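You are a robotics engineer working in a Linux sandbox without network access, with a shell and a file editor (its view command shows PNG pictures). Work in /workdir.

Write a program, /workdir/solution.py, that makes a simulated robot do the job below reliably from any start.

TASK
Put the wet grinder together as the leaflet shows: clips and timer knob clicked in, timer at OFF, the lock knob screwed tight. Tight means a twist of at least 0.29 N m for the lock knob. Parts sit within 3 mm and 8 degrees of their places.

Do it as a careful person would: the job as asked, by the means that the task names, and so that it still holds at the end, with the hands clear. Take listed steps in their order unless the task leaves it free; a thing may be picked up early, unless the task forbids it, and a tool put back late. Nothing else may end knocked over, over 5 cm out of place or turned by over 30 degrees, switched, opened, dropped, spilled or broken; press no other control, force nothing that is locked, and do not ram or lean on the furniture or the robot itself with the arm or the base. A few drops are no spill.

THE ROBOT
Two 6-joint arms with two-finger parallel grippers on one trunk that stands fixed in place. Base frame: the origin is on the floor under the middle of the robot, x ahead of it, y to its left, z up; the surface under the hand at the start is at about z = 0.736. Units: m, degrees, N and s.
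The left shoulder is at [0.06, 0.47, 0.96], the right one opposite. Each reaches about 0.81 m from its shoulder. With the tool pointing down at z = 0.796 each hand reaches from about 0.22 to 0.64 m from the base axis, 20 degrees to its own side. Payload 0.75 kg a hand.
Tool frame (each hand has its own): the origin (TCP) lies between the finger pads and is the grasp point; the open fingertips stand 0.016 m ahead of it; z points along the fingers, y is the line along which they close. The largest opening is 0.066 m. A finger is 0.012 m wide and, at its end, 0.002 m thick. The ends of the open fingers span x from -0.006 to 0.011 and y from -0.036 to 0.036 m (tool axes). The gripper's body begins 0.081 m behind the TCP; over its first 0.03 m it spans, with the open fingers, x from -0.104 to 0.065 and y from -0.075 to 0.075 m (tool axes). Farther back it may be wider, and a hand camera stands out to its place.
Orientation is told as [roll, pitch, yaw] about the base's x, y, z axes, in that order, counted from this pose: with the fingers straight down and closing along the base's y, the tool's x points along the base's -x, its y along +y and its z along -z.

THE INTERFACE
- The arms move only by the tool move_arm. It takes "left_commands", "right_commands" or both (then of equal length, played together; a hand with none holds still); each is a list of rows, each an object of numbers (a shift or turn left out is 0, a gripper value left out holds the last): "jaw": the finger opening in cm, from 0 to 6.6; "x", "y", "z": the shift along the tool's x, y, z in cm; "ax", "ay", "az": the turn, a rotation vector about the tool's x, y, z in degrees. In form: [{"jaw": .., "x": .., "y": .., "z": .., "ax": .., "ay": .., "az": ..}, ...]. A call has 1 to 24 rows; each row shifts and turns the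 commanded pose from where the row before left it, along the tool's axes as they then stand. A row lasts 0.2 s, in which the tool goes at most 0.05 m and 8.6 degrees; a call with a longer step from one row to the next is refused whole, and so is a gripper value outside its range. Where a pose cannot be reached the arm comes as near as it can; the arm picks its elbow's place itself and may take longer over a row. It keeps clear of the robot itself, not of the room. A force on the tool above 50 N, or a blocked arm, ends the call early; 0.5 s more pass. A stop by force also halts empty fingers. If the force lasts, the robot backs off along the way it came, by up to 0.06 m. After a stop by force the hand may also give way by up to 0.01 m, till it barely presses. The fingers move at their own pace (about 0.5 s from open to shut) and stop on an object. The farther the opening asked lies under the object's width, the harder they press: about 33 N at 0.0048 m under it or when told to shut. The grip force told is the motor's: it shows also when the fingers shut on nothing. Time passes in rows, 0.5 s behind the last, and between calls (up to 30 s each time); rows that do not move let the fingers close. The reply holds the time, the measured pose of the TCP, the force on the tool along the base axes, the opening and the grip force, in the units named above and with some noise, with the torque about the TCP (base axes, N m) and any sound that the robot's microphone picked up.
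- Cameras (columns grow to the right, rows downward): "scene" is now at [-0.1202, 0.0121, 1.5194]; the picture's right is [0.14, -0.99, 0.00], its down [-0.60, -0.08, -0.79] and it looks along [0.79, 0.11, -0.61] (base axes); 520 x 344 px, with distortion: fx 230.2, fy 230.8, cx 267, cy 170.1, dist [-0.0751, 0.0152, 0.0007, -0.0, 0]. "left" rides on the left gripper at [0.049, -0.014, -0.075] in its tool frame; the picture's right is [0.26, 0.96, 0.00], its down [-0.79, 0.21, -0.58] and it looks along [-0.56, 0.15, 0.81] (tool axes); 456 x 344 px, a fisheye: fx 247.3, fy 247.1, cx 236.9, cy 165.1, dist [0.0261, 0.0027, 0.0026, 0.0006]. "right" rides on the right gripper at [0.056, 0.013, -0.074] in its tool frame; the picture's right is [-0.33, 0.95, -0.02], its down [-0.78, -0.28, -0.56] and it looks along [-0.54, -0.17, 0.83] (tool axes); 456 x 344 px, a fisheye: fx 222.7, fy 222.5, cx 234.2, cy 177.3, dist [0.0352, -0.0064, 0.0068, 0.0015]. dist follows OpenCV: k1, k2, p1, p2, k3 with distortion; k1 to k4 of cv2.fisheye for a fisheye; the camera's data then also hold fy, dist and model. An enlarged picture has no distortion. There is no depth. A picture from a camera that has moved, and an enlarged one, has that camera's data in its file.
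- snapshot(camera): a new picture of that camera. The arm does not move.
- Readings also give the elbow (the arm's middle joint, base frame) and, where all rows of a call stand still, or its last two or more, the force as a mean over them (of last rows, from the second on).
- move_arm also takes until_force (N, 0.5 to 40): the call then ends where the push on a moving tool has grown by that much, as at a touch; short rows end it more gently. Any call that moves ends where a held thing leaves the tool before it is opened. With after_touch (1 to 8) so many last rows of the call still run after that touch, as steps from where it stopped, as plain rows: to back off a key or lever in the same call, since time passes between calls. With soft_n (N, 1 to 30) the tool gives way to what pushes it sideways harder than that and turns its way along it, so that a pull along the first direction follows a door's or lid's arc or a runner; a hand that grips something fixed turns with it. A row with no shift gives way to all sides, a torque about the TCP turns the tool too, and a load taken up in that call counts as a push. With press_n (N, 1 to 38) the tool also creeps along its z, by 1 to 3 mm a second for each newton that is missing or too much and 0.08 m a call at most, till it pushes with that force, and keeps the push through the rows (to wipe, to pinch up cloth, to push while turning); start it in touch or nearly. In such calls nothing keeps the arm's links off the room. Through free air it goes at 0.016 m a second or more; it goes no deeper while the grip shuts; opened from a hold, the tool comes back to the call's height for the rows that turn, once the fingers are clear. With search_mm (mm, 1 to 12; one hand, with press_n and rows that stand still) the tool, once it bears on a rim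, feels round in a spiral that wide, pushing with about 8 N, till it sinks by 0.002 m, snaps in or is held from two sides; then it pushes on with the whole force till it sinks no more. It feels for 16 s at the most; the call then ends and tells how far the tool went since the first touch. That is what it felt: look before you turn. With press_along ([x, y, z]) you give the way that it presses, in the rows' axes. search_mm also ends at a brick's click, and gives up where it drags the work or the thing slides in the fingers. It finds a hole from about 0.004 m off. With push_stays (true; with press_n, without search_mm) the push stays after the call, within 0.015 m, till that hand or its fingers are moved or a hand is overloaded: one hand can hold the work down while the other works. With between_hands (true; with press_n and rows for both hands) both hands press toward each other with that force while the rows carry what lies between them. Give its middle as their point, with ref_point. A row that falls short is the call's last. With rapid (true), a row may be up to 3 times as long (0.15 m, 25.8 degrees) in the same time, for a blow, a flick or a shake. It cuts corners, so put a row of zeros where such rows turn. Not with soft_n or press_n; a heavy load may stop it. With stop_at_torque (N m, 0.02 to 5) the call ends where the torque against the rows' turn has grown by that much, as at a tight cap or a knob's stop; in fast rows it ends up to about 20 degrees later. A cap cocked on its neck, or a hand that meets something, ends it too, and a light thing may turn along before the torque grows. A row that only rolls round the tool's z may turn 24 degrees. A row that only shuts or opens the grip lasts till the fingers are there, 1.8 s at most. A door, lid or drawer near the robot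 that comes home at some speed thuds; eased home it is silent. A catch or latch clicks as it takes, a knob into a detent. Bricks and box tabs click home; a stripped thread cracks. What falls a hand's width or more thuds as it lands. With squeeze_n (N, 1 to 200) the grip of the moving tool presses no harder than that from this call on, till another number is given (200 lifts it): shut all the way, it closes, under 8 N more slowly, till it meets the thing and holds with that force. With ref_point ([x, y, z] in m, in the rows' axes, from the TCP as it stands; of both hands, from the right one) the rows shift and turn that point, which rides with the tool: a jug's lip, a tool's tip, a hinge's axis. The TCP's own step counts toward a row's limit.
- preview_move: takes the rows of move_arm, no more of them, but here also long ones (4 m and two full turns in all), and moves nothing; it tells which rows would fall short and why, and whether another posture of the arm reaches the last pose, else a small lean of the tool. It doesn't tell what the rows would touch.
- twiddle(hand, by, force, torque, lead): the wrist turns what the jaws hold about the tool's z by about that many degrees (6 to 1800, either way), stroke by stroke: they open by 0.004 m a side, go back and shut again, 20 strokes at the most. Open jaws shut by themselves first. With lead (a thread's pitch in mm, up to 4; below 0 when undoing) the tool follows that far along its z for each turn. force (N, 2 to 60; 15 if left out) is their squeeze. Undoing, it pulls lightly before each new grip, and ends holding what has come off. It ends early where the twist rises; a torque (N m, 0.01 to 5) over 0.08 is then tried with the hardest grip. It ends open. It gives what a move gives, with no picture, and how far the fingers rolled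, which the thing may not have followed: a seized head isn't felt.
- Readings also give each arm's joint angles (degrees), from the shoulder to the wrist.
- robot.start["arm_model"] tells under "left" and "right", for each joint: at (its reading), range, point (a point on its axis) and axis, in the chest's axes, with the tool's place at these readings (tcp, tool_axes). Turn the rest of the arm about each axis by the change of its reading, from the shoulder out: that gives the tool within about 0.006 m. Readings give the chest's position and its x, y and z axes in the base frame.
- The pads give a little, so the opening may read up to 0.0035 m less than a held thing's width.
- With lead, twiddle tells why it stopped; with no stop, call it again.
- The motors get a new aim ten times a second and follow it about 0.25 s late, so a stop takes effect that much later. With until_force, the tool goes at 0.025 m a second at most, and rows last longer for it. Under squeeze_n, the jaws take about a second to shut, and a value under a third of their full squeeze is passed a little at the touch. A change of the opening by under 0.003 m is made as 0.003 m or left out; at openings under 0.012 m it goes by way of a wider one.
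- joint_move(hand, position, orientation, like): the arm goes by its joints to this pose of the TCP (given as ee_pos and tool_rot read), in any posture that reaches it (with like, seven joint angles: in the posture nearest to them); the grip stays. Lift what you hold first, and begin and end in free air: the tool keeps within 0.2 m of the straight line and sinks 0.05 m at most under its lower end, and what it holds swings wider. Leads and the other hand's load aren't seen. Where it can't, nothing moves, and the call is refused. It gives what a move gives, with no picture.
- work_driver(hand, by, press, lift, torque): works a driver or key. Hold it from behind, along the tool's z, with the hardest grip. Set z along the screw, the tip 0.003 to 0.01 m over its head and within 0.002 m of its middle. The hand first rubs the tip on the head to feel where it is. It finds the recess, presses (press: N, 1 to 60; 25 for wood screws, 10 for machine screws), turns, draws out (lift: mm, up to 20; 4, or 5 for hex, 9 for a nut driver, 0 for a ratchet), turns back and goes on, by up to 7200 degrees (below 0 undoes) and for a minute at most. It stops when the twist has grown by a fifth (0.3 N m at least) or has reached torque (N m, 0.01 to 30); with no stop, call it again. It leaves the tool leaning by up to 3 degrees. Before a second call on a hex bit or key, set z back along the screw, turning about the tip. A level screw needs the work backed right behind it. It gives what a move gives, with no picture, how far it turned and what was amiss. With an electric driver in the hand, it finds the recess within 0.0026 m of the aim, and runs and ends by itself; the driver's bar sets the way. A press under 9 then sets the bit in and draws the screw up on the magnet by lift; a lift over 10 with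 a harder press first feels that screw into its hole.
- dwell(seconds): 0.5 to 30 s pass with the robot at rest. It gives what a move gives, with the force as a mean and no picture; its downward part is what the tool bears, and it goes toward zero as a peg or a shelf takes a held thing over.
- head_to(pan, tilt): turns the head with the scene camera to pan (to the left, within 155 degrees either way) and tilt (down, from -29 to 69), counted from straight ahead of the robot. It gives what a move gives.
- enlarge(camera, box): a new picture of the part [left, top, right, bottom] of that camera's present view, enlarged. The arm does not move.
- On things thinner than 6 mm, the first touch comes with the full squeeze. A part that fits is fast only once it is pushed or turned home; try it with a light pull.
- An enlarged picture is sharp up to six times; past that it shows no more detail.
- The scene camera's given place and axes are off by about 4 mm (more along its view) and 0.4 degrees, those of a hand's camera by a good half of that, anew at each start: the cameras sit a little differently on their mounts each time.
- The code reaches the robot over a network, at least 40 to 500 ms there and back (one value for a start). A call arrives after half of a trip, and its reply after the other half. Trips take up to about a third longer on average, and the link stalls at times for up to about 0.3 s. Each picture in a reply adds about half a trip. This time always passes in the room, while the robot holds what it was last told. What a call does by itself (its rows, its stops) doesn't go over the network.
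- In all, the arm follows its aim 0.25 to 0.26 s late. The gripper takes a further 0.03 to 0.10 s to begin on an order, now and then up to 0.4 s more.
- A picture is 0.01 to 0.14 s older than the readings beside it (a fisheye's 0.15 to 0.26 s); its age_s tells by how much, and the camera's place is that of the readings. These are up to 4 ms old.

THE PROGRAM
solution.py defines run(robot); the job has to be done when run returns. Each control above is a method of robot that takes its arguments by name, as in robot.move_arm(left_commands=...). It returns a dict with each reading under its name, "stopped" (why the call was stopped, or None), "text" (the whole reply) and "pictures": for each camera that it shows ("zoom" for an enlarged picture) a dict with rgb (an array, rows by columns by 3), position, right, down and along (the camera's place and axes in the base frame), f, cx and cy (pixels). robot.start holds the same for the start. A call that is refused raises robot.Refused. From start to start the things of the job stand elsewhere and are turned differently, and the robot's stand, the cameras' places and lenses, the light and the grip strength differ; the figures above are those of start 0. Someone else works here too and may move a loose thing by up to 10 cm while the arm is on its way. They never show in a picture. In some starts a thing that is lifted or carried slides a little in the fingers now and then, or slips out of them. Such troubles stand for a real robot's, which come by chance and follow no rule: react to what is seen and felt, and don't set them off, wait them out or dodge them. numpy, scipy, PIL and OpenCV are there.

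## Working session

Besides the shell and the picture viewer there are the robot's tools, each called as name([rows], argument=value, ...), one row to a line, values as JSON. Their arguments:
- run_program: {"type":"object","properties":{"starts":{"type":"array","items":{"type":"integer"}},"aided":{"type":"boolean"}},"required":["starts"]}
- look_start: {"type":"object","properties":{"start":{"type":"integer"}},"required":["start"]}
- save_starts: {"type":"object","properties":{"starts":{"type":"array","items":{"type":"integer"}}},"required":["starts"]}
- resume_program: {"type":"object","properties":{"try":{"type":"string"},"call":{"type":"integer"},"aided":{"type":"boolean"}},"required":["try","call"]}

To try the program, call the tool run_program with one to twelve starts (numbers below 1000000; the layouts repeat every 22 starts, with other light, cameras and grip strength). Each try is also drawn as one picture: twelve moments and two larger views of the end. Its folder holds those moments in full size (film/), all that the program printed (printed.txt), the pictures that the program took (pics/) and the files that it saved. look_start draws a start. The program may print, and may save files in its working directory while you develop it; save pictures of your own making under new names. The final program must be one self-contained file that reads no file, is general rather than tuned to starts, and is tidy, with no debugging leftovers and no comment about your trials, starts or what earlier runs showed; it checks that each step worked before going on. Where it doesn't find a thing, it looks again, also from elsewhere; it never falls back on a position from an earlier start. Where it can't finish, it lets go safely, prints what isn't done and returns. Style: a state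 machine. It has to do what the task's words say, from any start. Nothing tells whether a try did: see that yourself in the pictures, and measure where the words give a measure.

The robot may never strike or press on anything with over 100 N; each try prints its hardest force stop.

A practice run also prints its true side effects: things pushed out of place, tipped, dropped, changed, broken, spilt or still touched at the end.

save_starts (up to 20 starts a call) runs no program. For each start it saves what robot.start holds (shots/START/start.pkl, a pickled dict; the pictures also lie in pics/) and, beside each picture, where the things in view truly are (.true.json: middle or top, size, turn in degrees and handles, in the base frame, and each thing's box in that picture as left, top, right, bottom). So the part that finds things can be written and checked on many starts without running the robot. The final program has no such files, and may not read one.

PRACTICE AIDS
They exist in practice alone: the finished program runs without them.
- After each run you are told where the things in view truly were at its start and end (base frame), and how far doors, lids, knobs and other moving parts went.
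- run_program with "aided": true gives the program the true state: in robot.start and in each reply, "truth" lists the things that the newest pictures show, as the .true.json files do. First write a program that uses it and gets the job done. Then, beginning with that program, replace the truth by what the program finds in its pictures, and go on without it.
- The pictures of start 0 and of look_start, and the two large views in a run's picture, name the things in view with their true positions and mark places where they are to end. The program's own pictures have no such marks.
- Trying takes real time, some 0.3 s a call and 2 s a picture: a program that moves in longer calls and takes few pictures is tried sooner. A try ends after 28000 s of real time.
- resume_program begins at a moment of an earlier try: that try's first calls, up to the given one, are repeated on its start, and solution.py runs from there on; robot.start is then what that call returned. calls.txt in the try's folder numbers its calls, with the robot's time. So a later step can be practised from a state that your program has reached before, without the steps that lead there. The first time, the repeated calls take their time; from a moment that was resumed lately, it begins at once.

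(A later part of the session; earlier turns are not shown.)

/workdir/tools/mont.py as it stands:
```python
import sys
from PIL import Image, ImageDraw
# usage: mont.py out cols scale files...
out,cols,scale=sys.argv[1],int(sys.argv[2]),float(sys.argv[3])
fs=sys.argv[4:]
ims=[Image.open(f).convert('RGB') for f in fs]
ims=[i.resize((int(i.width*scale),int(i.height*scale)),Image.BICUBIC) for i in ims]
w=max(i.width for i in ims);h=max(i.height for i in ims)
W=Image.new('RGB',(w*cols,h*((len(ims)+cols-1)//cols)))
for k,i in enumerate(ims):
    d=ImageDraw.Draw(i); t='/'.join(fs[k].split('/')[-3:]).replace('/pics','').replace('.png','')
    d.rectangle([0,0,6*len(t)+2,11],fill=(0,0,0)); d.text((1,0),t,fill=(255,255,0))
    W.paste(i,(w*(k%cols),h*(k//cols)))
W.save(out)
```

```bash
cd /workdir && grep -n "clip is not\|clip does not\|no hold" runs/040_start{3,11,2,9}/log.txt | cut -c1-100; python tools/mont.py /tmp/m.png 3 0.8 runs/040_start4/v214.jpg runs/040_start4/v234.jpg runs/040_start4/v287.jpg $(for n in $(grep "clip is not" runs/040_start3/log.txt | head -2 | cut -d' ' -f1); do echo runs/040_start3/v$n.jpg; done) runs/040_start4/v291.jpg
```

```text
runs/040_start3/log.txt:357:407 678s TROUBLE no hold brings the stone to its place
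runs/040_start3/log.txt:363:411 689s TROUBLE no hold brings the stone to its place
runs/040_start3/log.txt:369:412 689s TROUBLE no hold brings the stone to its place
runs/040_start3/log.txt:375:413 689s TROUBLE no hold brings the stone to its place
runs/040_start3/log.txt:381:414 689s TROUBLE no hold brings the stone to its place
runs/040_start3/log.txt:390:415 689s TROUBLE no hold brings the stone to its place
runs/040_start3/log.txt:396:416 689s TROUBLE no hold brings the stone to its place
runs/040_start3/log.txt:402:417 689s TROUBLE no hold brings the stone to its place
runs/040_start3/log.txt:408:418 689s TROUBLE no hold brings the stone to its place
runs/040_start3/log.txt:414:419 689s TROUBLE no hold brings the stone to its place
runs/040_start3/log.txt:434:436 766s TROUBLE no hold brings the clip to its place
runs/040_start3/log.txt:440:441 778s TROUBLE no hold brings the clip to its place
runs/040_start3/log.txt:446:442 778s TROUBLE no hold brings the clip to its place
runs/040_start3/log.txt:452:443 778s TROUBLE no hold brings the clip to its place
runs/040_start3/log.txt:458:444 778s TROUBLE no hold brings the clip to its place
runs/040_start3/log.txt:470:447 797s TROUBLE the clip is not where it was
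runs/040_start3/log.txt:484:456 815s TROUBLE the clip is not where it was
runs/040_start3/log.txt:498:465 832s TROUBLE the clip is not where it was
runs/040_start3/log.txt:512:474 850s TROUBLE the clip is not where it was
runs/040_start3/log.txt:526:483 868s TROUBLE the clip is not where it was
runs/040_start11/log.txt:158:177 317s TROUBLE no hold brings the stone to its place
runs/040_start11/log.txt:164:181 326s TROUBLE no hold brings the stone to its place
runs/040_start11/log.txt:170:182 326s TROUBLE no hold brings the stone to its place
runs/040_start11/log.txt:176:183 326s TROUBLE no hold brings the stone to its place
runs/040_start11/log.txt:182:184 326s TROUBLE no hold brings the stone to its place
runs/040_start11/log.txt:202:199 363s TROUBLE no hold brings the clip to its place
runs/040_start11/log.txt:208:203 370s TROUBLE no hold brings the clip to its place
runs/040_start11/log.txt:214:204 370s TROUBLE no hold brings the clip to its place
runs/040_start11/log.txt:220:205 370s TROUBLE no hold brings the clip to its place
runs/040_start11/log.txt:226:206 370s TROUBLE no hold brings the clip to its place
runs/040_start11/log.txt:246:220 404s TROUBLE no hold brings the clip to its place
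runs/040_start11/log.txt:252:224 412s TROUBLE no hold brings the clip to its place
runs/040_start11/log.txt:258:225 412s TROUBLE no hold brings the clip to its place
runs/040_start11/log.txt:264:226 412s TROUBLE no hold brings the clip to its place
runs/040_start11/log.txt:270:227 412s TROUBLE no hold brings the clip to its place
```

View /tmp/m.png

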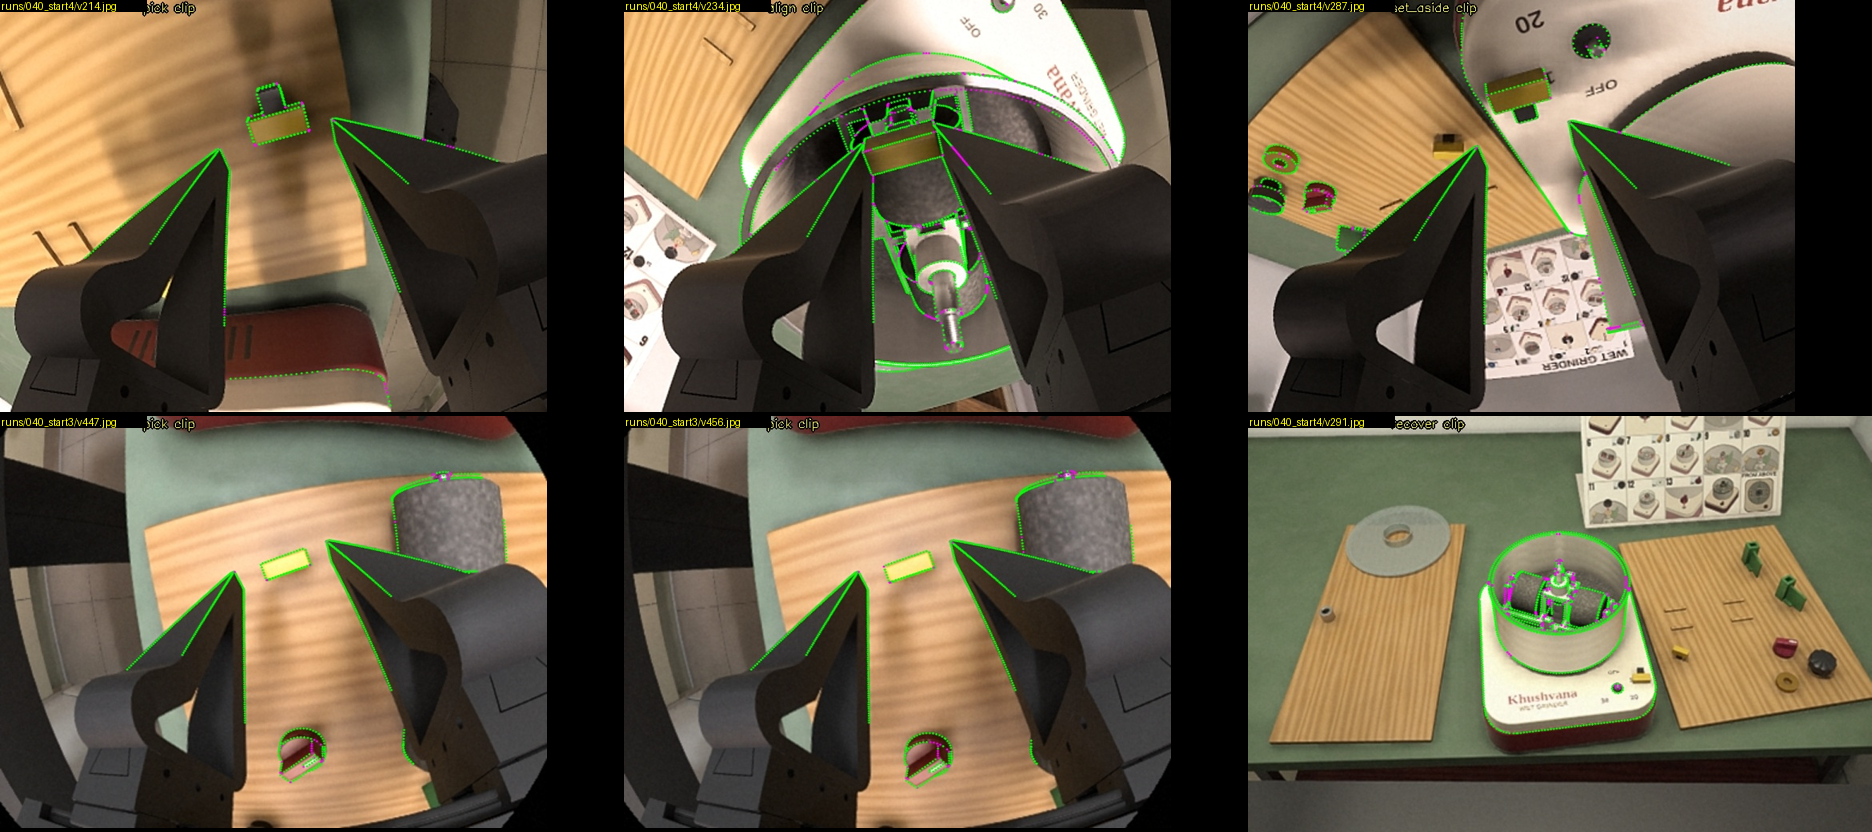

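```bash
cd /workdir && wc -l src/* && cat src/40_arm.py
```

```text
   282 src/10_geometry.py
   186 src/20_models.py
   386 src/30_vision.py
   261 src/40_arm.py
   333 src/50_scene.py
   341 src/60_planner.py
   503 src/70_job.py
  2292 total


# ---------------------------------------------------------------- the arms

class Trouble(Exception):
    """A step did not work."""


UPPER_ARM = np.array([0.05955, 0, 0.3])
FOREARM, WRIST = 0.3, 0.1997
LOWEST = np.array([-150, -100, 26, -165, 11, -170]) * DEG  # the wrist stays bent: straight, it may flip
HIGHEST = np.array([150, 68, 150, 165, 122, 170]) * DEG
STIFFNESS = 4.6 / DEG  # N m per radian, in every joint
GENTLE = np.array([1.2, 0.65, 1.0, 3.0, 2.0, 3.0]) * DEG  # the joints' steps per row under a heavy load
HEAVY = 0.6  # kg
FINGERS_DOWN = np.diag([-1.0, 1.0, -1.0])


def tool_pose(p, heading, tilt):
    return pose(p, rot_z(heading) @ rot_y(np.pi - tilt))


def forward(q):
    """The tool's pose from the shoulder, and the twists that the joints give it."""
    waist = rot_z(q[0])
    elbow = waist @ rot_y(q[1]) @ UPPER_ARM
    forearm = waist @ rot_y(q[1] + q[2]) @ rot_z(q[3])
    wrist = elbow + FOREARM * forearm[:, 2]
    R = forearm @ rot_y(q[4]) @ rot_z(q[5])
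    p = wrist + WRIST * R[:, 2]
    axes = np.array([UP, waist[:, 1], waist[:, 1], forearm[:, 2], forearm[:, 1], R[:, 2]])
    pivots = np.array([0 * p, 0 * p, elbow, wrist, wrist, wrist])
    return pose(p, R), np.vstack([np.cross(axes, p - pivots).T, axes.T])


def backward(T):
    """Joint angles for any number of tool poses from the shoulder."""
    x, y, z = np.moveaxis(T[..., :3, 3] - WRIST * T[..., :3, 2], -1, 0)
    upper, kink = np.linalg.norm(UPPER_ARM), np.arctan2(UPPER_ARM[0], UPPER_ARM[2])
    bend = np.arccos(np.clip((x * x + y * y + z * z - upper ** 2 - FOREARM ** 2) / (2 * upper * FOREARM), -1, 1))
    q1, q3 = np.arctan2(y, x), bend + kink
    q2 = np.arctan2(np.hypot(x, y), z) - np.arctan2(FOREARM * np.sin(bend), upper + FOREARM * np.cos(bend)) - kink
    c1, s1, c3, s3 = (f(a)[..., None] for a in (q1, q2 + q3) for f in (np.cos, np.sin))
    out, side, up = c1 * T[..., 0, :] + s1 * T[..., 1, :], c1 * T[..., 1, :] - s1 * T[..., 0, :], T[..., 2, :]
    under, along = c3 * out - s3 * up, s3 * out + c3 * up
    q4, q6 = np.arctan2(side[..., 2], under[..., 2]), np.arctan2(along[..., 1], -along[..., 0])
    return np.stack([q1, q2, q3, q4, np.arccos(np.clip(along[..., 2], -1, 1)), q6], -1)


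def leeway(q):
    """How far the nearest joint is from the end of its range."""
    return np.minimum(q - LOWEST, HIGHEST - q).min(-1)


def sag(q, way):
    """How far the soft joints come to rest from their aim after moving the given way."""
    weight = 6.1 * np.sin(q[1] + 11.2 * DEG) + 3.7 * np.sin(q[1] + q[2]) + 0.2
    friction = np.array([0.1, 0.7 + 0.06 * weight, 0.5, 0.15, 0.25, 0.15])
    return (np.array([0, 0.22 * weight - 0.95, 0.45, 0, 0.35, 0]) - way * friction) * DEG


def eased(count):
    """Shares of a way for so many rows, slower at both ends."""
    pace = np.minimum(np.minimum(np.arange(count), np.arange(count)[::-1]) + 1, 2.5)
    return np.cumsum(pace) / pace.sum()


class Links(Frame):
    """The arm from shoulder to tool. Its unknowns are the joints' offsets and their give under load."""
    size = 9

    def __init__(self, parent):
        super().__init__(parent=parent)
        self.errors = np.zeros(self.size)
        self.read(np.zeros(6), 0.0)

    @staticmethod
    def bending(q, load):
        """What each unknown adds to the joint angles."""
        levers = -forward(q)[1][2]
        torque = 9.8 * load * levers + [0, 14, 11, 0, 3.5, 0] * levers - [0, 6, 4, 0, 0, 0]
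        return np.c_[np.eye(6), np.diag(torque)[:, [1, 2, 4]]]

    def read(self, q, load):
        self.q, self.effect = q, self.bending(q, load)
        self.nudge(0)

    def basis(self):
        return self.twists

    def nudge(self, change):
        self.errors = self.errors + change
        self.T, twists = forward(self.q + self.effect @ self.errors)
        self.twists = twists @ self.effect


class Arm:
    """One arm: where its hand truly is, and moves that allow for its soft joints."""

    def __init__(self, robot, side, belief):
        self.robot, self.side, self.belief = robot, side, belief
        self.sign = 1 if side == "left" else -1
        self.root = pose((0.06, self.sign * 0.47, 0.96))
        self.shoulder, self.tool, self.hand, self.grip, self.camera = (Frame() for _ in range(5))
        self.links = Links(self.shoulder)
        mount = inverse(self.told_pose(robot.start)) @ camera_pose(robot.start["pictures"][side])
        belief.put(self.shoulder, None, self.root, spread(2.5, 0.2))
        belief.loosen(self.links, np.array([1.0, 1.0, 1.0, 2.0, 2.0, 2.0, 0.1, 0.1, 0.4]) * DEG)
        belief.put(self.tool, self.links, np.eye(4), spread(1.5, (0.7, 0.7, 2.0)))
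        belief.put(self.hand, self.tool, np.eye(4), spread(0.5, 0.12))
        belief.put(self.grip, self.hand, pose(FINGERTIP), spread(0, 0))
        belief.put(self.camera, self.hand, mount, spread(2.3, 0.23))
        self.fingers = [Body(FINGERS[s], parent=self.hand) for s in (-1, 1)]
        self.palm = Body(palm_shape(mount[:3, 3]), parent=self.hand)
        self.held = None
        self.snapped = False  # whether the last sound of a push fit was that of going home
        self.aim = None  # the pose that the robot was last told, while that is known exactly
        self.bias = np.zeros((3, 6))  # what the joints sag beyond the rule, by their way: none, up, down
        self.take(robot.start)

    # readings

    def told_pose(self, reply):
        R = Rotation.from_euler("xyz", reply[self.side + "_tool_rot"], degrees=True).as_matrix()
        return pose(reply[self.side + "_ee_pos"], R @ FINGERS_DOWN)

    @property
    def load(self):
        return self.held.mass if self.held else 0.0

    def take(self, reply):
        q = np.radians(reply[self.side + "_joint angles"])[[0, 1, 3, 4, 5, 6]]
        q[[0, 3, 5]] *= -self.sign
        T, twists = forward(q)
        scaled = twists / spread(1, 1)[:, None]
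        miss = difference(self.told_pose(reply), self.root @ T) / spread(1, 1)
        self.q = q + np.linalg.solve(scaled.T @ scaled + np.eye(6) / DEG ** 2, scaled.T @ miss)
        keep = np.exp(-np.abs(self.q - self.links.q).max() / (15 * DEG))
        self.links.read(self.q, self.load)
        self.hand.T = nudged(np.eye(4), keep * difference(self.hand.T, np.eye(4)))
        self.belief.loosen(self.hand, spread(0.6, 0.15) * (1 + self.load) * np.sqrt(1 - keep ** 2), keep)
        self.reply, self.width = reply, reply[self.side + "_gripper_width"]
        self.force, self.torque = np.array(reply[self.side + "_contact_force"]), np.array(reply[self.side + "_moment"])
        for finger, s in zip(self.fingers, (-1, 1)):
            finger.T = pose((0, s * self.width / 2, 0))

    def joints(self, poses):
        """The joint readings at which the hand truly has these poses."""
        T = inverse(self.shoulder.T) @ poses @ inverse(self.tool.T @ self.hand.T)
        q = backward(T)
        return q - (self.links.bending(q, self.load) if q.ndim == 1 else self.links.effect) @ self.links.errors

    def pose_at(self, q):
        return self.shoulder.T @ forward(q + self.links.effect @ self.links.errors)[0] @ self.tool.T @ self.hand.T

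    def leaning(self, point, angle):
        """The turn about a point that leans a hand toward the shoulder."""
        return about(point, rotation(angle * unit(np.cross(point - self.root[:3, 3], UP))))

    def leaned(self, T, elbow=LOWEST[2]):
        """The pose, leaned about the fingertips as far as the arm's length demands."""
        lean = self.leaning(apply(T, FINGERTIP), 0.5 * DEG)
        for _ in range(60):
            if self.joints(T)[2] > elbow:
                break
            T = lean @ T
        return T

    # commands

    def jump(self, q):
        """Goes to a posture by a move that tells the robot its aim anew."""
        aim = self.root @ forward(q)[0]
        angles = Rotation.from_matrix(aim[:3, :3] @ FINGERS_DOWN).as_euler("xyz", degrees=True)
        self.aim, like = None, np.degrees(np.insert(q * [-self.sign, 1, 1, -self.sign, 1, -self.sign], 2, 0))
        self.take(self.robot.joint_move(hand=self.side, position=aim[:3, 3].tolist(), orientation=angles.tolist(),
                                        like=like.tolist()))
        self.check_stop()
        self.aim = aim

    def check_stop(self):
        if self.reply["stopped"] or "out of reach" in self.reply["text"]:
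            raise Trouble(f"the {self.side} arm was stopped: {self.reply['stopped'] or 'out of reach'}")

    def rows_to(self, aim, least):
        twist = difference(aim, self.aim)
        count = int(max(np.linalg.norm(twist[:3]) / 0.049, np.linalg.norm(twist[3:]) / (8.5 * DEG), least)) + 1
        rows = []
        for _ in range(count):
            step = self.aim[:3, :3].T @ twist.reshape(2, 3).T / count
            rows.append(dict(zip(("x", "y", "z", "ax", "ay", "az"), np.r_[step[:, 0] * 100, step[:, 1] / DEG].tolist())))
            self.aim = nudged(self.aim, twist / count)
        return rows

    def send(self, rows, **how):
        aim, self.aim = self.aim, None
        for first in range(0, len(rows), 24):
            self.take(self.robot.move_arm(**{self.side + "_commands": rows[first:first + 24]}, **how))
            for sound in re.findall(r"\b(snap|pop)\b", self.reply["text"].partition("heard")[2]):
                self.snapped = sound == "snap"
            self.check_stop()
        self.aim = aim

    def aim_for(self, q, way, force=0.0):
        torque = forward(q)[1][:3].T @ (force + 9.8 * self.load * UP)
        return q - sag(q, way) - self.bias[way, range(6)] + (torque + 0.16 * way * np.abs(torque)) / STIFFNESS

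    def follow(self, postures, force=0.0, jaw=None, jaw_row=0, free=True, gentle=False, **how):
        """Goes through joint postures, one for each row, pushing with a force on top of carrying the load.

        Where the way was free, the miss at its end corrects later moves.
        """
        rows, last, way = [], self.q, np.zeros(6, int)
        if self.aim is None:
            self.jump(self.aim_for(last, way))
        for q, push in zip(postures, np.broadcast_to(force, (len(postures), 3))):
            moving = np.abs(q - last) > np.array([0.03, 0.08, 0.08, 0.15, 0.1, 0.2]) * DEG
            least = np.abs((q - last) / GENTLE).max() * (gentle or self.load > HEAVY)
            way, last = np.where(moving, np.sign(q - last).astype(int), way), np.where(moving, q, last)
            rows += self.rows_to(self.root @ forward(self.aim_for(q, way, push))[0], least)
        if jaw is not None:
            rows[jaw_row]["jaw"] = float(np.clip(jaw * 100, 0, 6.6))
        self.send(rows, **how)
        if free:
            miss = np.clip(self.q - postures[-1], -0.6 * DEG, 0.6 * DEG)
            self.bias += 0.25 * miss * np.where(np.array([0, 1, -1])[:, None] == way, 1, 0.4)

    def line(self, goal, step):
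        """Postures along the straight way of the hand to a pose."""
        twist = difference(goal, self.hand.world)
        count = int(max(np.linalg.norm(twist[:3]) / step, np.linalg.norm(twist[3:]) / (6 * DEG)) + 1.9)
        return np.array([self.joints(nudged(self.hand.world, share * twist)) for share in eased(count)])

    def slide(self, goal, step=12 * MM, **how):
        self.trace(self.line(goal, step), **how)

    def trace(self, postures, **how):
        if leeway(postures).min() < -3 * DEG or np.abs(np.diff(np.vstack([self.q, postures]), axis=0)).max() > 1.5:
            raise Trouble(f"the {self.side} arm does not reach that far")
        self.follow(postures, **how)

    def push(self, postures, force, **how):
        """Moves in touch with something; a stop by force or torque only ends the move."""
        try:
            self.trace(postures, force=force, free=False, **how)
        except Trouble as trouble:
            note(str(trouble)[:80])
            if self.aim is not None:
                raise

    def relax(self, **how):
        self.follow(np.array([self.q] * 2), free=False, **how)

    def set_jaw(self, width, **how):
        self.send([{"jaw": float(np.clip(width * 100, 0, 6.6))}], **how)

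    def cloud(self, width):
        """Points on the hand at an opening, and the room that each needs."""
        points = np.vstack([FINGERS[s].cloud(5 * MM) + [0, s * width / 2, 0] for s in (-1, 1)]
                           + [self.palm.shape.cloud(11 * MM)])
        return points, MM + 0.1 * (FINGERTIP[2] - points[:, 2])
```

```bash
cd /workdir && cat src/60_planner.py
```

```text
# ---------------------------------------------------------------- planning holds and ways

PICK_GAP, RELEASE_GAP = 14 * MM, 7 * MM  # how much wider than a part the fingers open
HOVER = 35 * MM


def distances(points, obstacles, limit):
    low, high = (f(points.reshape(-1, 3), axis=0) for f in (np.min, np.max))
    near = [body for body in obstacles
            if np.linalg.norm(body.middle - np.clip(body.middle, low, high)) < 1.1 * body.shape.reach + limit]
    return np.min([np.full(points.shape[:-1], limit)] + [body.distance(points, limit) for body in near], axis=0)


def strain(arm, poses, mass):
    """How awkward hand poses are for an arm; infinite where it does not reach them."""
    q = arm.joints(poses)
    _, _, elbow, roll, pitch, spin = np.moveaxis(np.abs(q) / DEG, -1, 0)
    cost = (0.5 * (np.maximum(52 + 10 * mass - elbow, 0) / 20) ** 2 + mass * (np.maximum(56 - elbow, 0) / 10) ** 2
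            + 0.2 * (roll / 70) ** 2 + 0.2 * (np.maximum(28 - pitch, 0) / 8) ** 2 + 0.25 * (spin / 140) ** 4)
    return np.where(leeway(q) > 1.5 * DEG, cost, np.inf)


def crowding(arm, T, opening, obstacles, most=5 * MM, least=0.6):
    """How tight it is around the hand in a pose; infinite where it would touch something."""
    points, need = arm.cloud(min(opening, WIDEST))
    shafts = [apply(inverse(T), body.point(SHAFT)) for body in obstacles if body.name == "base"]
    room = min([2] + [(arm.palm.shape.distance(shaft).min() - 3 * MM) / most for shaft in shafts])
    for some in (slice(None, None, 12), slice(None)):
        room = min(room, (distances(apply(T, points[some]), obstacles, 15 * MM) / np.minimum(need[some], most)).min())
        if room < least:
            return np.inf
    return 1.5 * (2 - room) ** 3


class Options:
    """The poses in which a hand can hold a part that stands somewhere, by hold and by like turn of the part.

    Each of the helps is a cost, a spin of the cradle and a motion that brings the hand where the arm reaches better.
    """
    least = 0.6  # the share of the room needed around the hand below which an option is ruled out

    def __init__(self, arm, part, where, grips, widths, extra, rise, obstacles, helps=()):
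        self.arm, self.widths, self.obstacles = arm, widths, obstacles
        self.poses = (where @ part.sized(part.kind.alike))[None] @ grips[:, None]
        slant = self.poses[..., 2, 1]
        self.cost = np.where((self.poses[..., 2, 2] < 0.05) & (np.abs(slant) < 0.6), extra[:, None] + (slant / 0.3) ** 2, np.inf)
        fair = np.isfinite(self.cost)
        helps = [(0, 0, np.eye(4)), *helps]
        costs = [cost + sum(strain(arm, pose(z * UP) @ motion @ self.poses[fair], part.mass) for z in (0, rise))
                 for cost, _, motion in helps]
        self.spins = np.zeros(fair.shape)
        self.spins[fair] = np.array([spin for _, spin, _ in helps])[np.argmin(costs, axis=0)]
        self.cost[fair] += np.min(costs, axis=0)
        self.checked = np.isinf(self.cost)

    def spin(self, hold):
        return self.spins[hold, self.cost[hold].argmin()]

    def best(self, hold=None):
        """The cost, the hold and the pose of the best option; the room is checked only as far as is needed."""
        while True:
            h = self.cost.min(1).argmin() if hold is None else hold
            index = h, self.cost[h].argmin()
            if self.checked[index]:
                return self.cost[index], h, self.poses[index]
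            self.cost[index] += crowding(self.arm, self.poses[index], self.widths[h], self.obstacles, least=self.least)
            self.checked[index] = True

    def favour(self, other, weight):
        """Prefers, for each hold, the poses in which the wrist stands as in the other's best."""
        best = other.poses[range(len(other.cost)), other.cost.argmin(1)]
        self.cost += weight * ((self.arm.joints(self.poses) - self.arm.joints(best[:, None]))[..., [3, 5]] ** 2).sum(-1)

    def by_hold(self):
        return np.array([self.best(h)[0] for h in range(len(self.cost))])


class Plan:
    """Which arm takes a part in which hold, where it sets it down on the way, and how far the cradle is spun for it."""

    def __init__(self, cost, arm, part, hold, hand, stopover=None, spin=0.0):
        self.cost, self.arm, self.part, self.stopover, self.spin = cost, arm, part, stopover, spin
        self.width = part.kind.holds[hold].width * part.scale
        self.seat, self.hand, self.grip = part.seat, hand, inverse(part.world) @ hand

    def over(self, height):
        """The hand's pose at a height over its hold on the part as that now stands."""
        return self.arm.leaned(shifted(self.part.world @ self.grip, height * UP), 28 * DEG)


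class Planner:
    def __init__(self, scene):
        self.scene = scene
        self.uneven = []  # places on the boards where nothing should be set down
        self.fouling = {}  # by arm and kind: how near the hand comes to the part itself in each hold

    def rise(self, part):
        """How high over its seat a part is free to move sideways."""
        bottom = apply(part.seat.world, part.cloud())[:, 2].min()
        rim = self.scene.drum.point(self.scene.drum.shape.top * UP)[2] if "cradle" in (part.name, part.kind.on) else 0
        return max(part.entry, rim - bottom) + 10 * MM

    def options(self, arm, part, where, gap, rise, extra, helps=()):
        grips = self.grips(part, part.kind.holds)
        widths = [hold.width * part.scale + gap for hold in part.kind.holds]
        if (arm, part.kind) not in self.fouling:
            self.fouling[arm, part.kind] = np.array([crowding(arm, part.world @ T, width - gap + PICK_GAP, [part], 2.5 * MM)
                                                     for T, width in zip(grips, widths)])
        return Options(arm, part, where, grips, widths, extra + self.fouling[arm, part.kind], rise,
                       self.scene.obstacles(part), helps)

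    @staticmethod
    def grips(part, holds):
        grips = part.sized([hold.T for hold in holds])
        grips[:, :3, 3] += (part.scale - 1) * grips[:, :3, :3] @ FINGERTIP
        return grips

    def spins(self, part):
        angles = np.arange(-180, 180, 15) * DEG if part.kind.on == "cradle" else []
        return [(1 + 0.5 * abs(angle), angle, about(self.scene.base.at, rot_z(angle))) for angle in angles]

    def plan(self, part):
        """The easiest way to bring a part to its seat."""
        arms, own = self.scene.arms, np.array([hold.cost for hold in part.kind.holds])
        take = {arm: self.options(arm, part, part.world, PICK_GAP, HOVER, 0 * own, [(3, 0, arm.leaning(part.at, 12 * DEG))])
                for arm in arms}
        seat, plans = {}, []
        for arm in arms:
            options = self.options(arm, part, part.seat.world, RELEASE_GAP, part.entry + 7 * MM, own, self.spins(part))
            seat[arm] = options.by_hold()
            take[arm].favour(options, 0.3 * part.mass)
            costs = take[arm].by_hold() + seat[arm]
            h = costs.argmin()
            plans.append(Plan(costs[h], arm, part, *take[arm].best(h)[1:], spin=options.spin(h)))
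        best, detour = min(plans, key=lambda plan: plan.cost), 5.0
        if best.cost > detour + min(costs.min() for costs in seat.values()):
            legs = []
            for extra, where in self.stopovers(part):
                down = [self.options(arm, part, where, RELEASE_GAP, HOVER, take[arm].cost.min(1) + extra + detour)
                        for arm in arms if np.isfinite(take[arm].cost).any()]
                up = [self.options(arm, part, where, PICK_GAP, HOVER, seat[arm]) for arm in arms if np.isfinite(seat[arm]).any()]
                legs += [(a.cost.min() + b.cost.min(), a, b, where) for a in down for b in up
                         if a.cost.min() + b.cost.min() < best.cost]
            for bound, down, up, where in sorted(legs, key=lambda leg: leg[0]):
                if bound > best.cost - 0.5:
                    break
                if down.cost.min() + up.best()[0] < best.cost and down.best()[0] + up.best()[0] < best.cost:
                    best = Plan(down.best()[0] + up.best()[0], down.arm, part, *take[down.arm].best(down.best()[1])[1:], where)
        return best

    def stopovers(self, part):
        """Free places on the boards, the base and the fitted cover where a part can lie for a new hold, with a cost."""
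        scene, base = self.scene, self.scene.base
        radius = np.linalg.norm(part.shape.half[:2])
        top = base.shape.solids[0].corners
        middle, half = (top.max(0) + top.min(0)) / 2, np.ptp(top, axis=0) / 2 - radius - 6 * MM
        rim = [middle + half * (x, y, 0) for s in (-1, 1) for t in np.linspace(-0.85, 0.85, 7) for x, y in ((s, t), (t, s))]
        rim += list(0.06 * Round.spokes(1, 0.7))
        spots = scene.ground(np.vstack([base.point(rim), GRID[::8, ::8].reshape(-1, 3)]), part)
        around = scene.ground(spots[:, None] + (radius + 4 * MM) * Round.spokes(1, 0.7), part)
        free = distances(spots + 8 * MM * UP, scene.known(part, base), 0.1) > radius + 8 * MM
        free &= (np.ptp(around[..., 2], axis=1) < MM) & (spots[:, 2] > scene.table.at[2] + MM)
        for point in self.uneven + [base.at, scene.drum.at]:
            free &= np.linalg.norm((spots - point)[:, :2], axis=1) > radius + 0.07
        free |= (around[..., 2] > base.point(0.17 * UP)[2]).all(1)
        far = np.max([np.linalg.norm((spots - arm.root[:3, 3])[:, :2], axis=1) for arm in scene.arms], axis=0)
        on_base = np.arange(len(spots)) < len(rim)
        chosen = np.flatnonzero(free)[np.argsort((far - on_base)[free])][:(free & on_base).sum() + 16]
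        rest = part.kind.rests[1 if part.name == "clip" else 0]
        return [(1.0 * (on_base[k] and part.name == "stone"), part.resting(spots[k], rot_z(yaw * DEG) @ rest))
                for k in chosen for yaw in np.arange(0, part.kind.period(rest), 20)]

    def placing(self, arm, part, where, rise):
        """The best pose of the hand for setting down the part as it now holds it."""
        options = Options(arm, part, where, arm.hand.seen_from(part)[None], [arm.width + RELEASE_GAP], np.zeros(1), rise,
                          self.scene.obstacles(part))
        options.least = -0.5
        cost, _, T = options.best()
        if np.isinf(cost):
            raise Trouble(f"the {part.name} cannot be set down as it lies in the hand")
        return T

    def pressing(self, part, busy):
        """The plan for pressing on a part with the shut fingertips."""
        presses, plans = CLIP_PRESSES if part.name == "clip" else KNOB_PRESSES, []
        for arm in self.scene.arms:
            extra = np.array([press.cost for press in presses]) + 0.5 * (arm is not busy)
            helps = [(0.4 * cost, spin, motion) for cost, spin, motion in self.spins(part)]
            options = Options(arm, part, part.world, self.grips(part, presses), 0 * extra, extra, 10 * MM,
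                              self.scene.obstacles(part), helps)
            cost, h, T = options.best()
            plans.append(Plan(cost, arm, part, 0, T, spin=options.spin(h)))
        return self.cheapest(plans, f"no hand can press the {part.name}")

    @staticmethod
    def cheapest(plans, complaint):
        best = min(plans, key=lambda plan: plan.cost)
        if np.isinf(best.cost):
            raise Trouble(complaint)
        return best

    # drawing the base nearer

    def base_shift(self, arm, hard, worth):
        """The gain in reach and the straight shift that brings the base nearest to the arms, clear of all else.

        If it slides hard, only shifts round the arm's waist count.
        """
        scene, base = self.scene, self.scene.base
        foot = base.shape.solids[1]
        outline = foot.surface(0.02)
        outline = outline[(outline[:, 2] < 2 * MM) & (foot.distance(outline + 0.02 * UP) > -MM)]
        outline = base.point(np.vstack([outline + z * UP for z in (0.005, 0.015, 0.04)]))
        shifts = np.array([(x, y, 0) for x in np.arange(0, -0.2, -0.005) for y in np.arange(-0.08, 0.081, 0.005)])
        length, others = np.linalg.norm(shifts, axis=1), scene.known(base) + scene.boards
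        need = min(8 * MM, distances(outline, others, 0.01).min())
        moved = outline + shifts[:, None]
        overhang = (np.polyval(scene.front, moved[..., 1]) - moved[..., 0]).max(1)
        left, right = (np.linalg.norm((base.at + shifts - each.root[:3, 3])[:, :2], axis=1) for each in scene.arms)
        cost = (np.maximum(right, 0.53) + 0.4 * np.maximum(left, 0.53) + 0.1 * length + 4 * np.maximum(left, 0.6)
                + 2 * np.maximum(np.minimum(left, right), 0.59) + 1.2 * np.maximum(overhang, 0))
        gain = cost[length.argmin()] - cost
        free = (overhang < 40 * MM) & (moved[..., 0].min(1) > 0.21) & (gain > worth) & (length > 12 * MM)
        if hard:
            free &= np.abs((left if arm.sign > 0 else right) - np.linalg.norm((base.at - arm.root[:3, 3])[:2])) < 2.5 * MM
        for k in np.flatnonzero(free)[np.argsort(cost[free])]:
            if all(distances(outline + share * shifts[k], others, 0.01).min() >= need - MM for share in np.linspace(1, 0, 12)):
                return gain[k], shifts[k]
        return 0.0, None

    def pulling(self, hard, worth, busy):
        """The plan for taking the base by its shaft, if a pull gains enough."""
        base, plans = self.scene.base, []
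        for arm in self.scene.arms:
            gain, shift = self.base_shift(arm, hard, worth)
            if shift is not None:
                own = np.array([hold.cost for hold in base.kind.holds]) + 0.3 * (arm is not busy) - 50 * gain
                options = self.options(arm, base, base.world, 2 * PICK_GAP, HOVER, own)
                options.cost += 4 * (1 - (options.poses[..., :3, 1] @ unit(shift)) ** 2) + strain(arm, pose(shift) @ options.poses, 0)
                cost, h, T = options.best()
                plans += [Plan(cost, arm, base, h, T)] * int(cost < np.inf)
        return min(plans, key=lambda plan: plan.cost, default=None)

    # turning things on the shaft

    @staticmethod
    def arc(arm, T, hub, angle):
        """How a hand that holds something as in T best turns it about the vertical: a cost, where it starts, how far it gets."""
        step = np.copysign(5 * DEG, angle)
        ring = np.array([about(hub, rot_z(k * step)) for k in range(144)]) @ T
        costs = strain(arm, ring, 0)
        costs[1:][np.abs(np.diff(arm.joints(ring), axis=0)).max(1) > 15 * DEG] = np.inf
        for count in range(min(int(angle / step) + 1, 60), 0, -1):
            worst = np.lib.stride_tricks.sliding_window_view(costs, count + 1).max(1)
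            if worst.min() < 0.75:
                return worst.min(), ring[worst.argmin()], step * min(angle / step, count)
        return np.inf, T, 0.0

    def stroke(self, part, angle, busy):
        """The plan for taking a part that sits on the shaft so as to turn it by as much of an angle as can be."""
        plans = []
        for arm in self.scene.arms:
            options = self.options(arm, part, part.world, PICK_GAP, 0, np.array([hold.cost for hold in part.kind.holds]))
            for h in np.unique(options.poses[:, 0, 2, 0].round(1), return_index=True)[1]:
                cost, T, spin = self.arc(arm, options.poses[h, 0], part.at, angle)
                cost += part.kind.holds[h].cost + 0.5 * (arm is not busy) + 2 * abs(angle) / max(abs(spin), DEG)
                cost += crowding(arm, T, options.widths[h], self.scene.obstacles()) + strain(arm, shifted(T, HOVER * UP), 0)
                plans.append(Plan(cost, arm, part, h, T, spin=spin))
        return self.cheapest(plans, f"no hand can turn the {part.name}")

    # ways through free air

    @staticmethod
    def ladder(arm, q, ceiling):
        """Postures that raise the hand step by step, drawing it in where the arm does not reach."""
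        rungs, T = [q], arm.pose_at(q)
        while T[2, 3] < ceiling:
            T = arm.leaned(shifted(T, 15 * MM * UP))
            for _ in range(12):
                q = arm.joints(T)
                if q[4] >= min(18 * DEG, rungs[0][4]) and abs(q[3] - rungs[-1][3]) < 15 * DEG:
                    break
                T = pose(T[:3, 3], arm.pose_at(np.r_[q[:3], rungs[-1][3:]])[:3, :3])
            if leeway(q) < -2 * DEG:
                break
            rungs.append(q)
        return np.array(rungs)

    @staticmethod
    def paced(corners, pace):
        """Postures, one for each row, along a line of postures."""
        corners = np.vstack([np.linspace(a, b, int(np.abs(b - a).max() / 0.1) + 2)[:-1]
                             for a, b in zip(corners, corners[1:])] + [corners[-1:]])
        poses = [forward(q)[0] for q in corners]
        steps = np.array([difference(b, a) for a, b in zip(poses, poses[1:])])
        rows = np.max([np.linalg.norm(steps[:, :3], axis=1) / 0.042, np.linalg.norm(steps[:, 3:], axis=1) / (7.8 * DEG),
                       np.abs(np.diff(corners, axis=0)).max(1) / (14 * DEG)], axis=0) / pace
        way = np.r_[0, np.cumsum(rows + 1e-6)]
        return np.array([np.interp(eased(int(way[-1]) + 3) * way[-1], way, joint) for joint in corners.T]).T

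    def route(self, arm, goal):
        """Postures that lead the hand, with what it holds, over everything to a pose."""
        points, obstacles = arm.cloud(WIDEST if arm.held is None else arm.width)[0][::3], self.scene.obstacles(arm.held)
        if arm.held:
            points = np.vstack([points, apply(arm.held.seen_from(arm.hand), arm.held.cloud())])
        if leeway(arm.joints(goal)) < -2 * DEG:
            raise Trouble(f"the {arm.side} arm does not reach that far")
        ladders = [self.ladder(arm, q, self.scene.table.at[2] + 0.36) for q in (arm.q, arm.joints(goal))]
        heights = [np.array([arm.pose_at(q)[2, 3] for q in ladder]) for ladder in ladders]
        best = (-np.inf, 0, 0)
        for level in np.arange(min(h[0] for h in heights), max(h[-1] for h in heights) + 0.02, 0.02):
            i, j = (min((h < level).sum(), len(h) - 1) for h in heights)
            a, b = ladders[0][i], ladders[1][j]
            room = min(distances(apply(arm.pose_at(q), points), obstacles, 20 * MM).min()
                       for q in np.linspace(a, b, int(np.abs((b - a) * [3, 3, 2, 1, 1, 0.5]).max() / 0.1) + 2))
            best = max(best, (room - 0.01 * level, i, j))
            if room >= min(16 * MM, 0.1 * np.abs(b - a).max()):
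                break
        _, i, j = best
        if arm.load < HEAVY:
            return self.paced(np.vstack([ladders[0][:i + 1], ladders[1][j::-1]]), 0.6 if arm.load > 0.2 else 1.0)
        way = self.paced(np.vstack([ladders[0][:i + 1], self.stair(ladders[0][i], ladders[1][j], ladders[1][0])]), 0.5)
        return np.array([self.levelled(arm, q, goal) for q in way])

    @staticmethod
    def stair(start, above, goal):
        """A way outward that first raises the forearm and then lowers the whole arm, which strains it least."""
        foot = start + (above - start) * np.clip((start[2] - 70 * DEG) / max(start[2] - above[2], DEG), 0, 1)
        top = goal.copy()
        top[1:3] = np.minimum(foot, goal)[1:3] - 0.6 * DEG
        top[4] += (goal - top).sum()
        return foot, top, goal

    @staticmethod
    def levelled(arm, q, goal):
        """The posture with the wrist set so that the hand leans as much as at its goal and a load stays level."""
        T = arm.pose_at(q)
        upright = rotation(np.cross(T[:3, :3] @ goal[2, :3], UP))
        return np.r_[q[:3], arm.joints(about(apply(T, -WRIST * UP), upright) @ T)[3:]]
```

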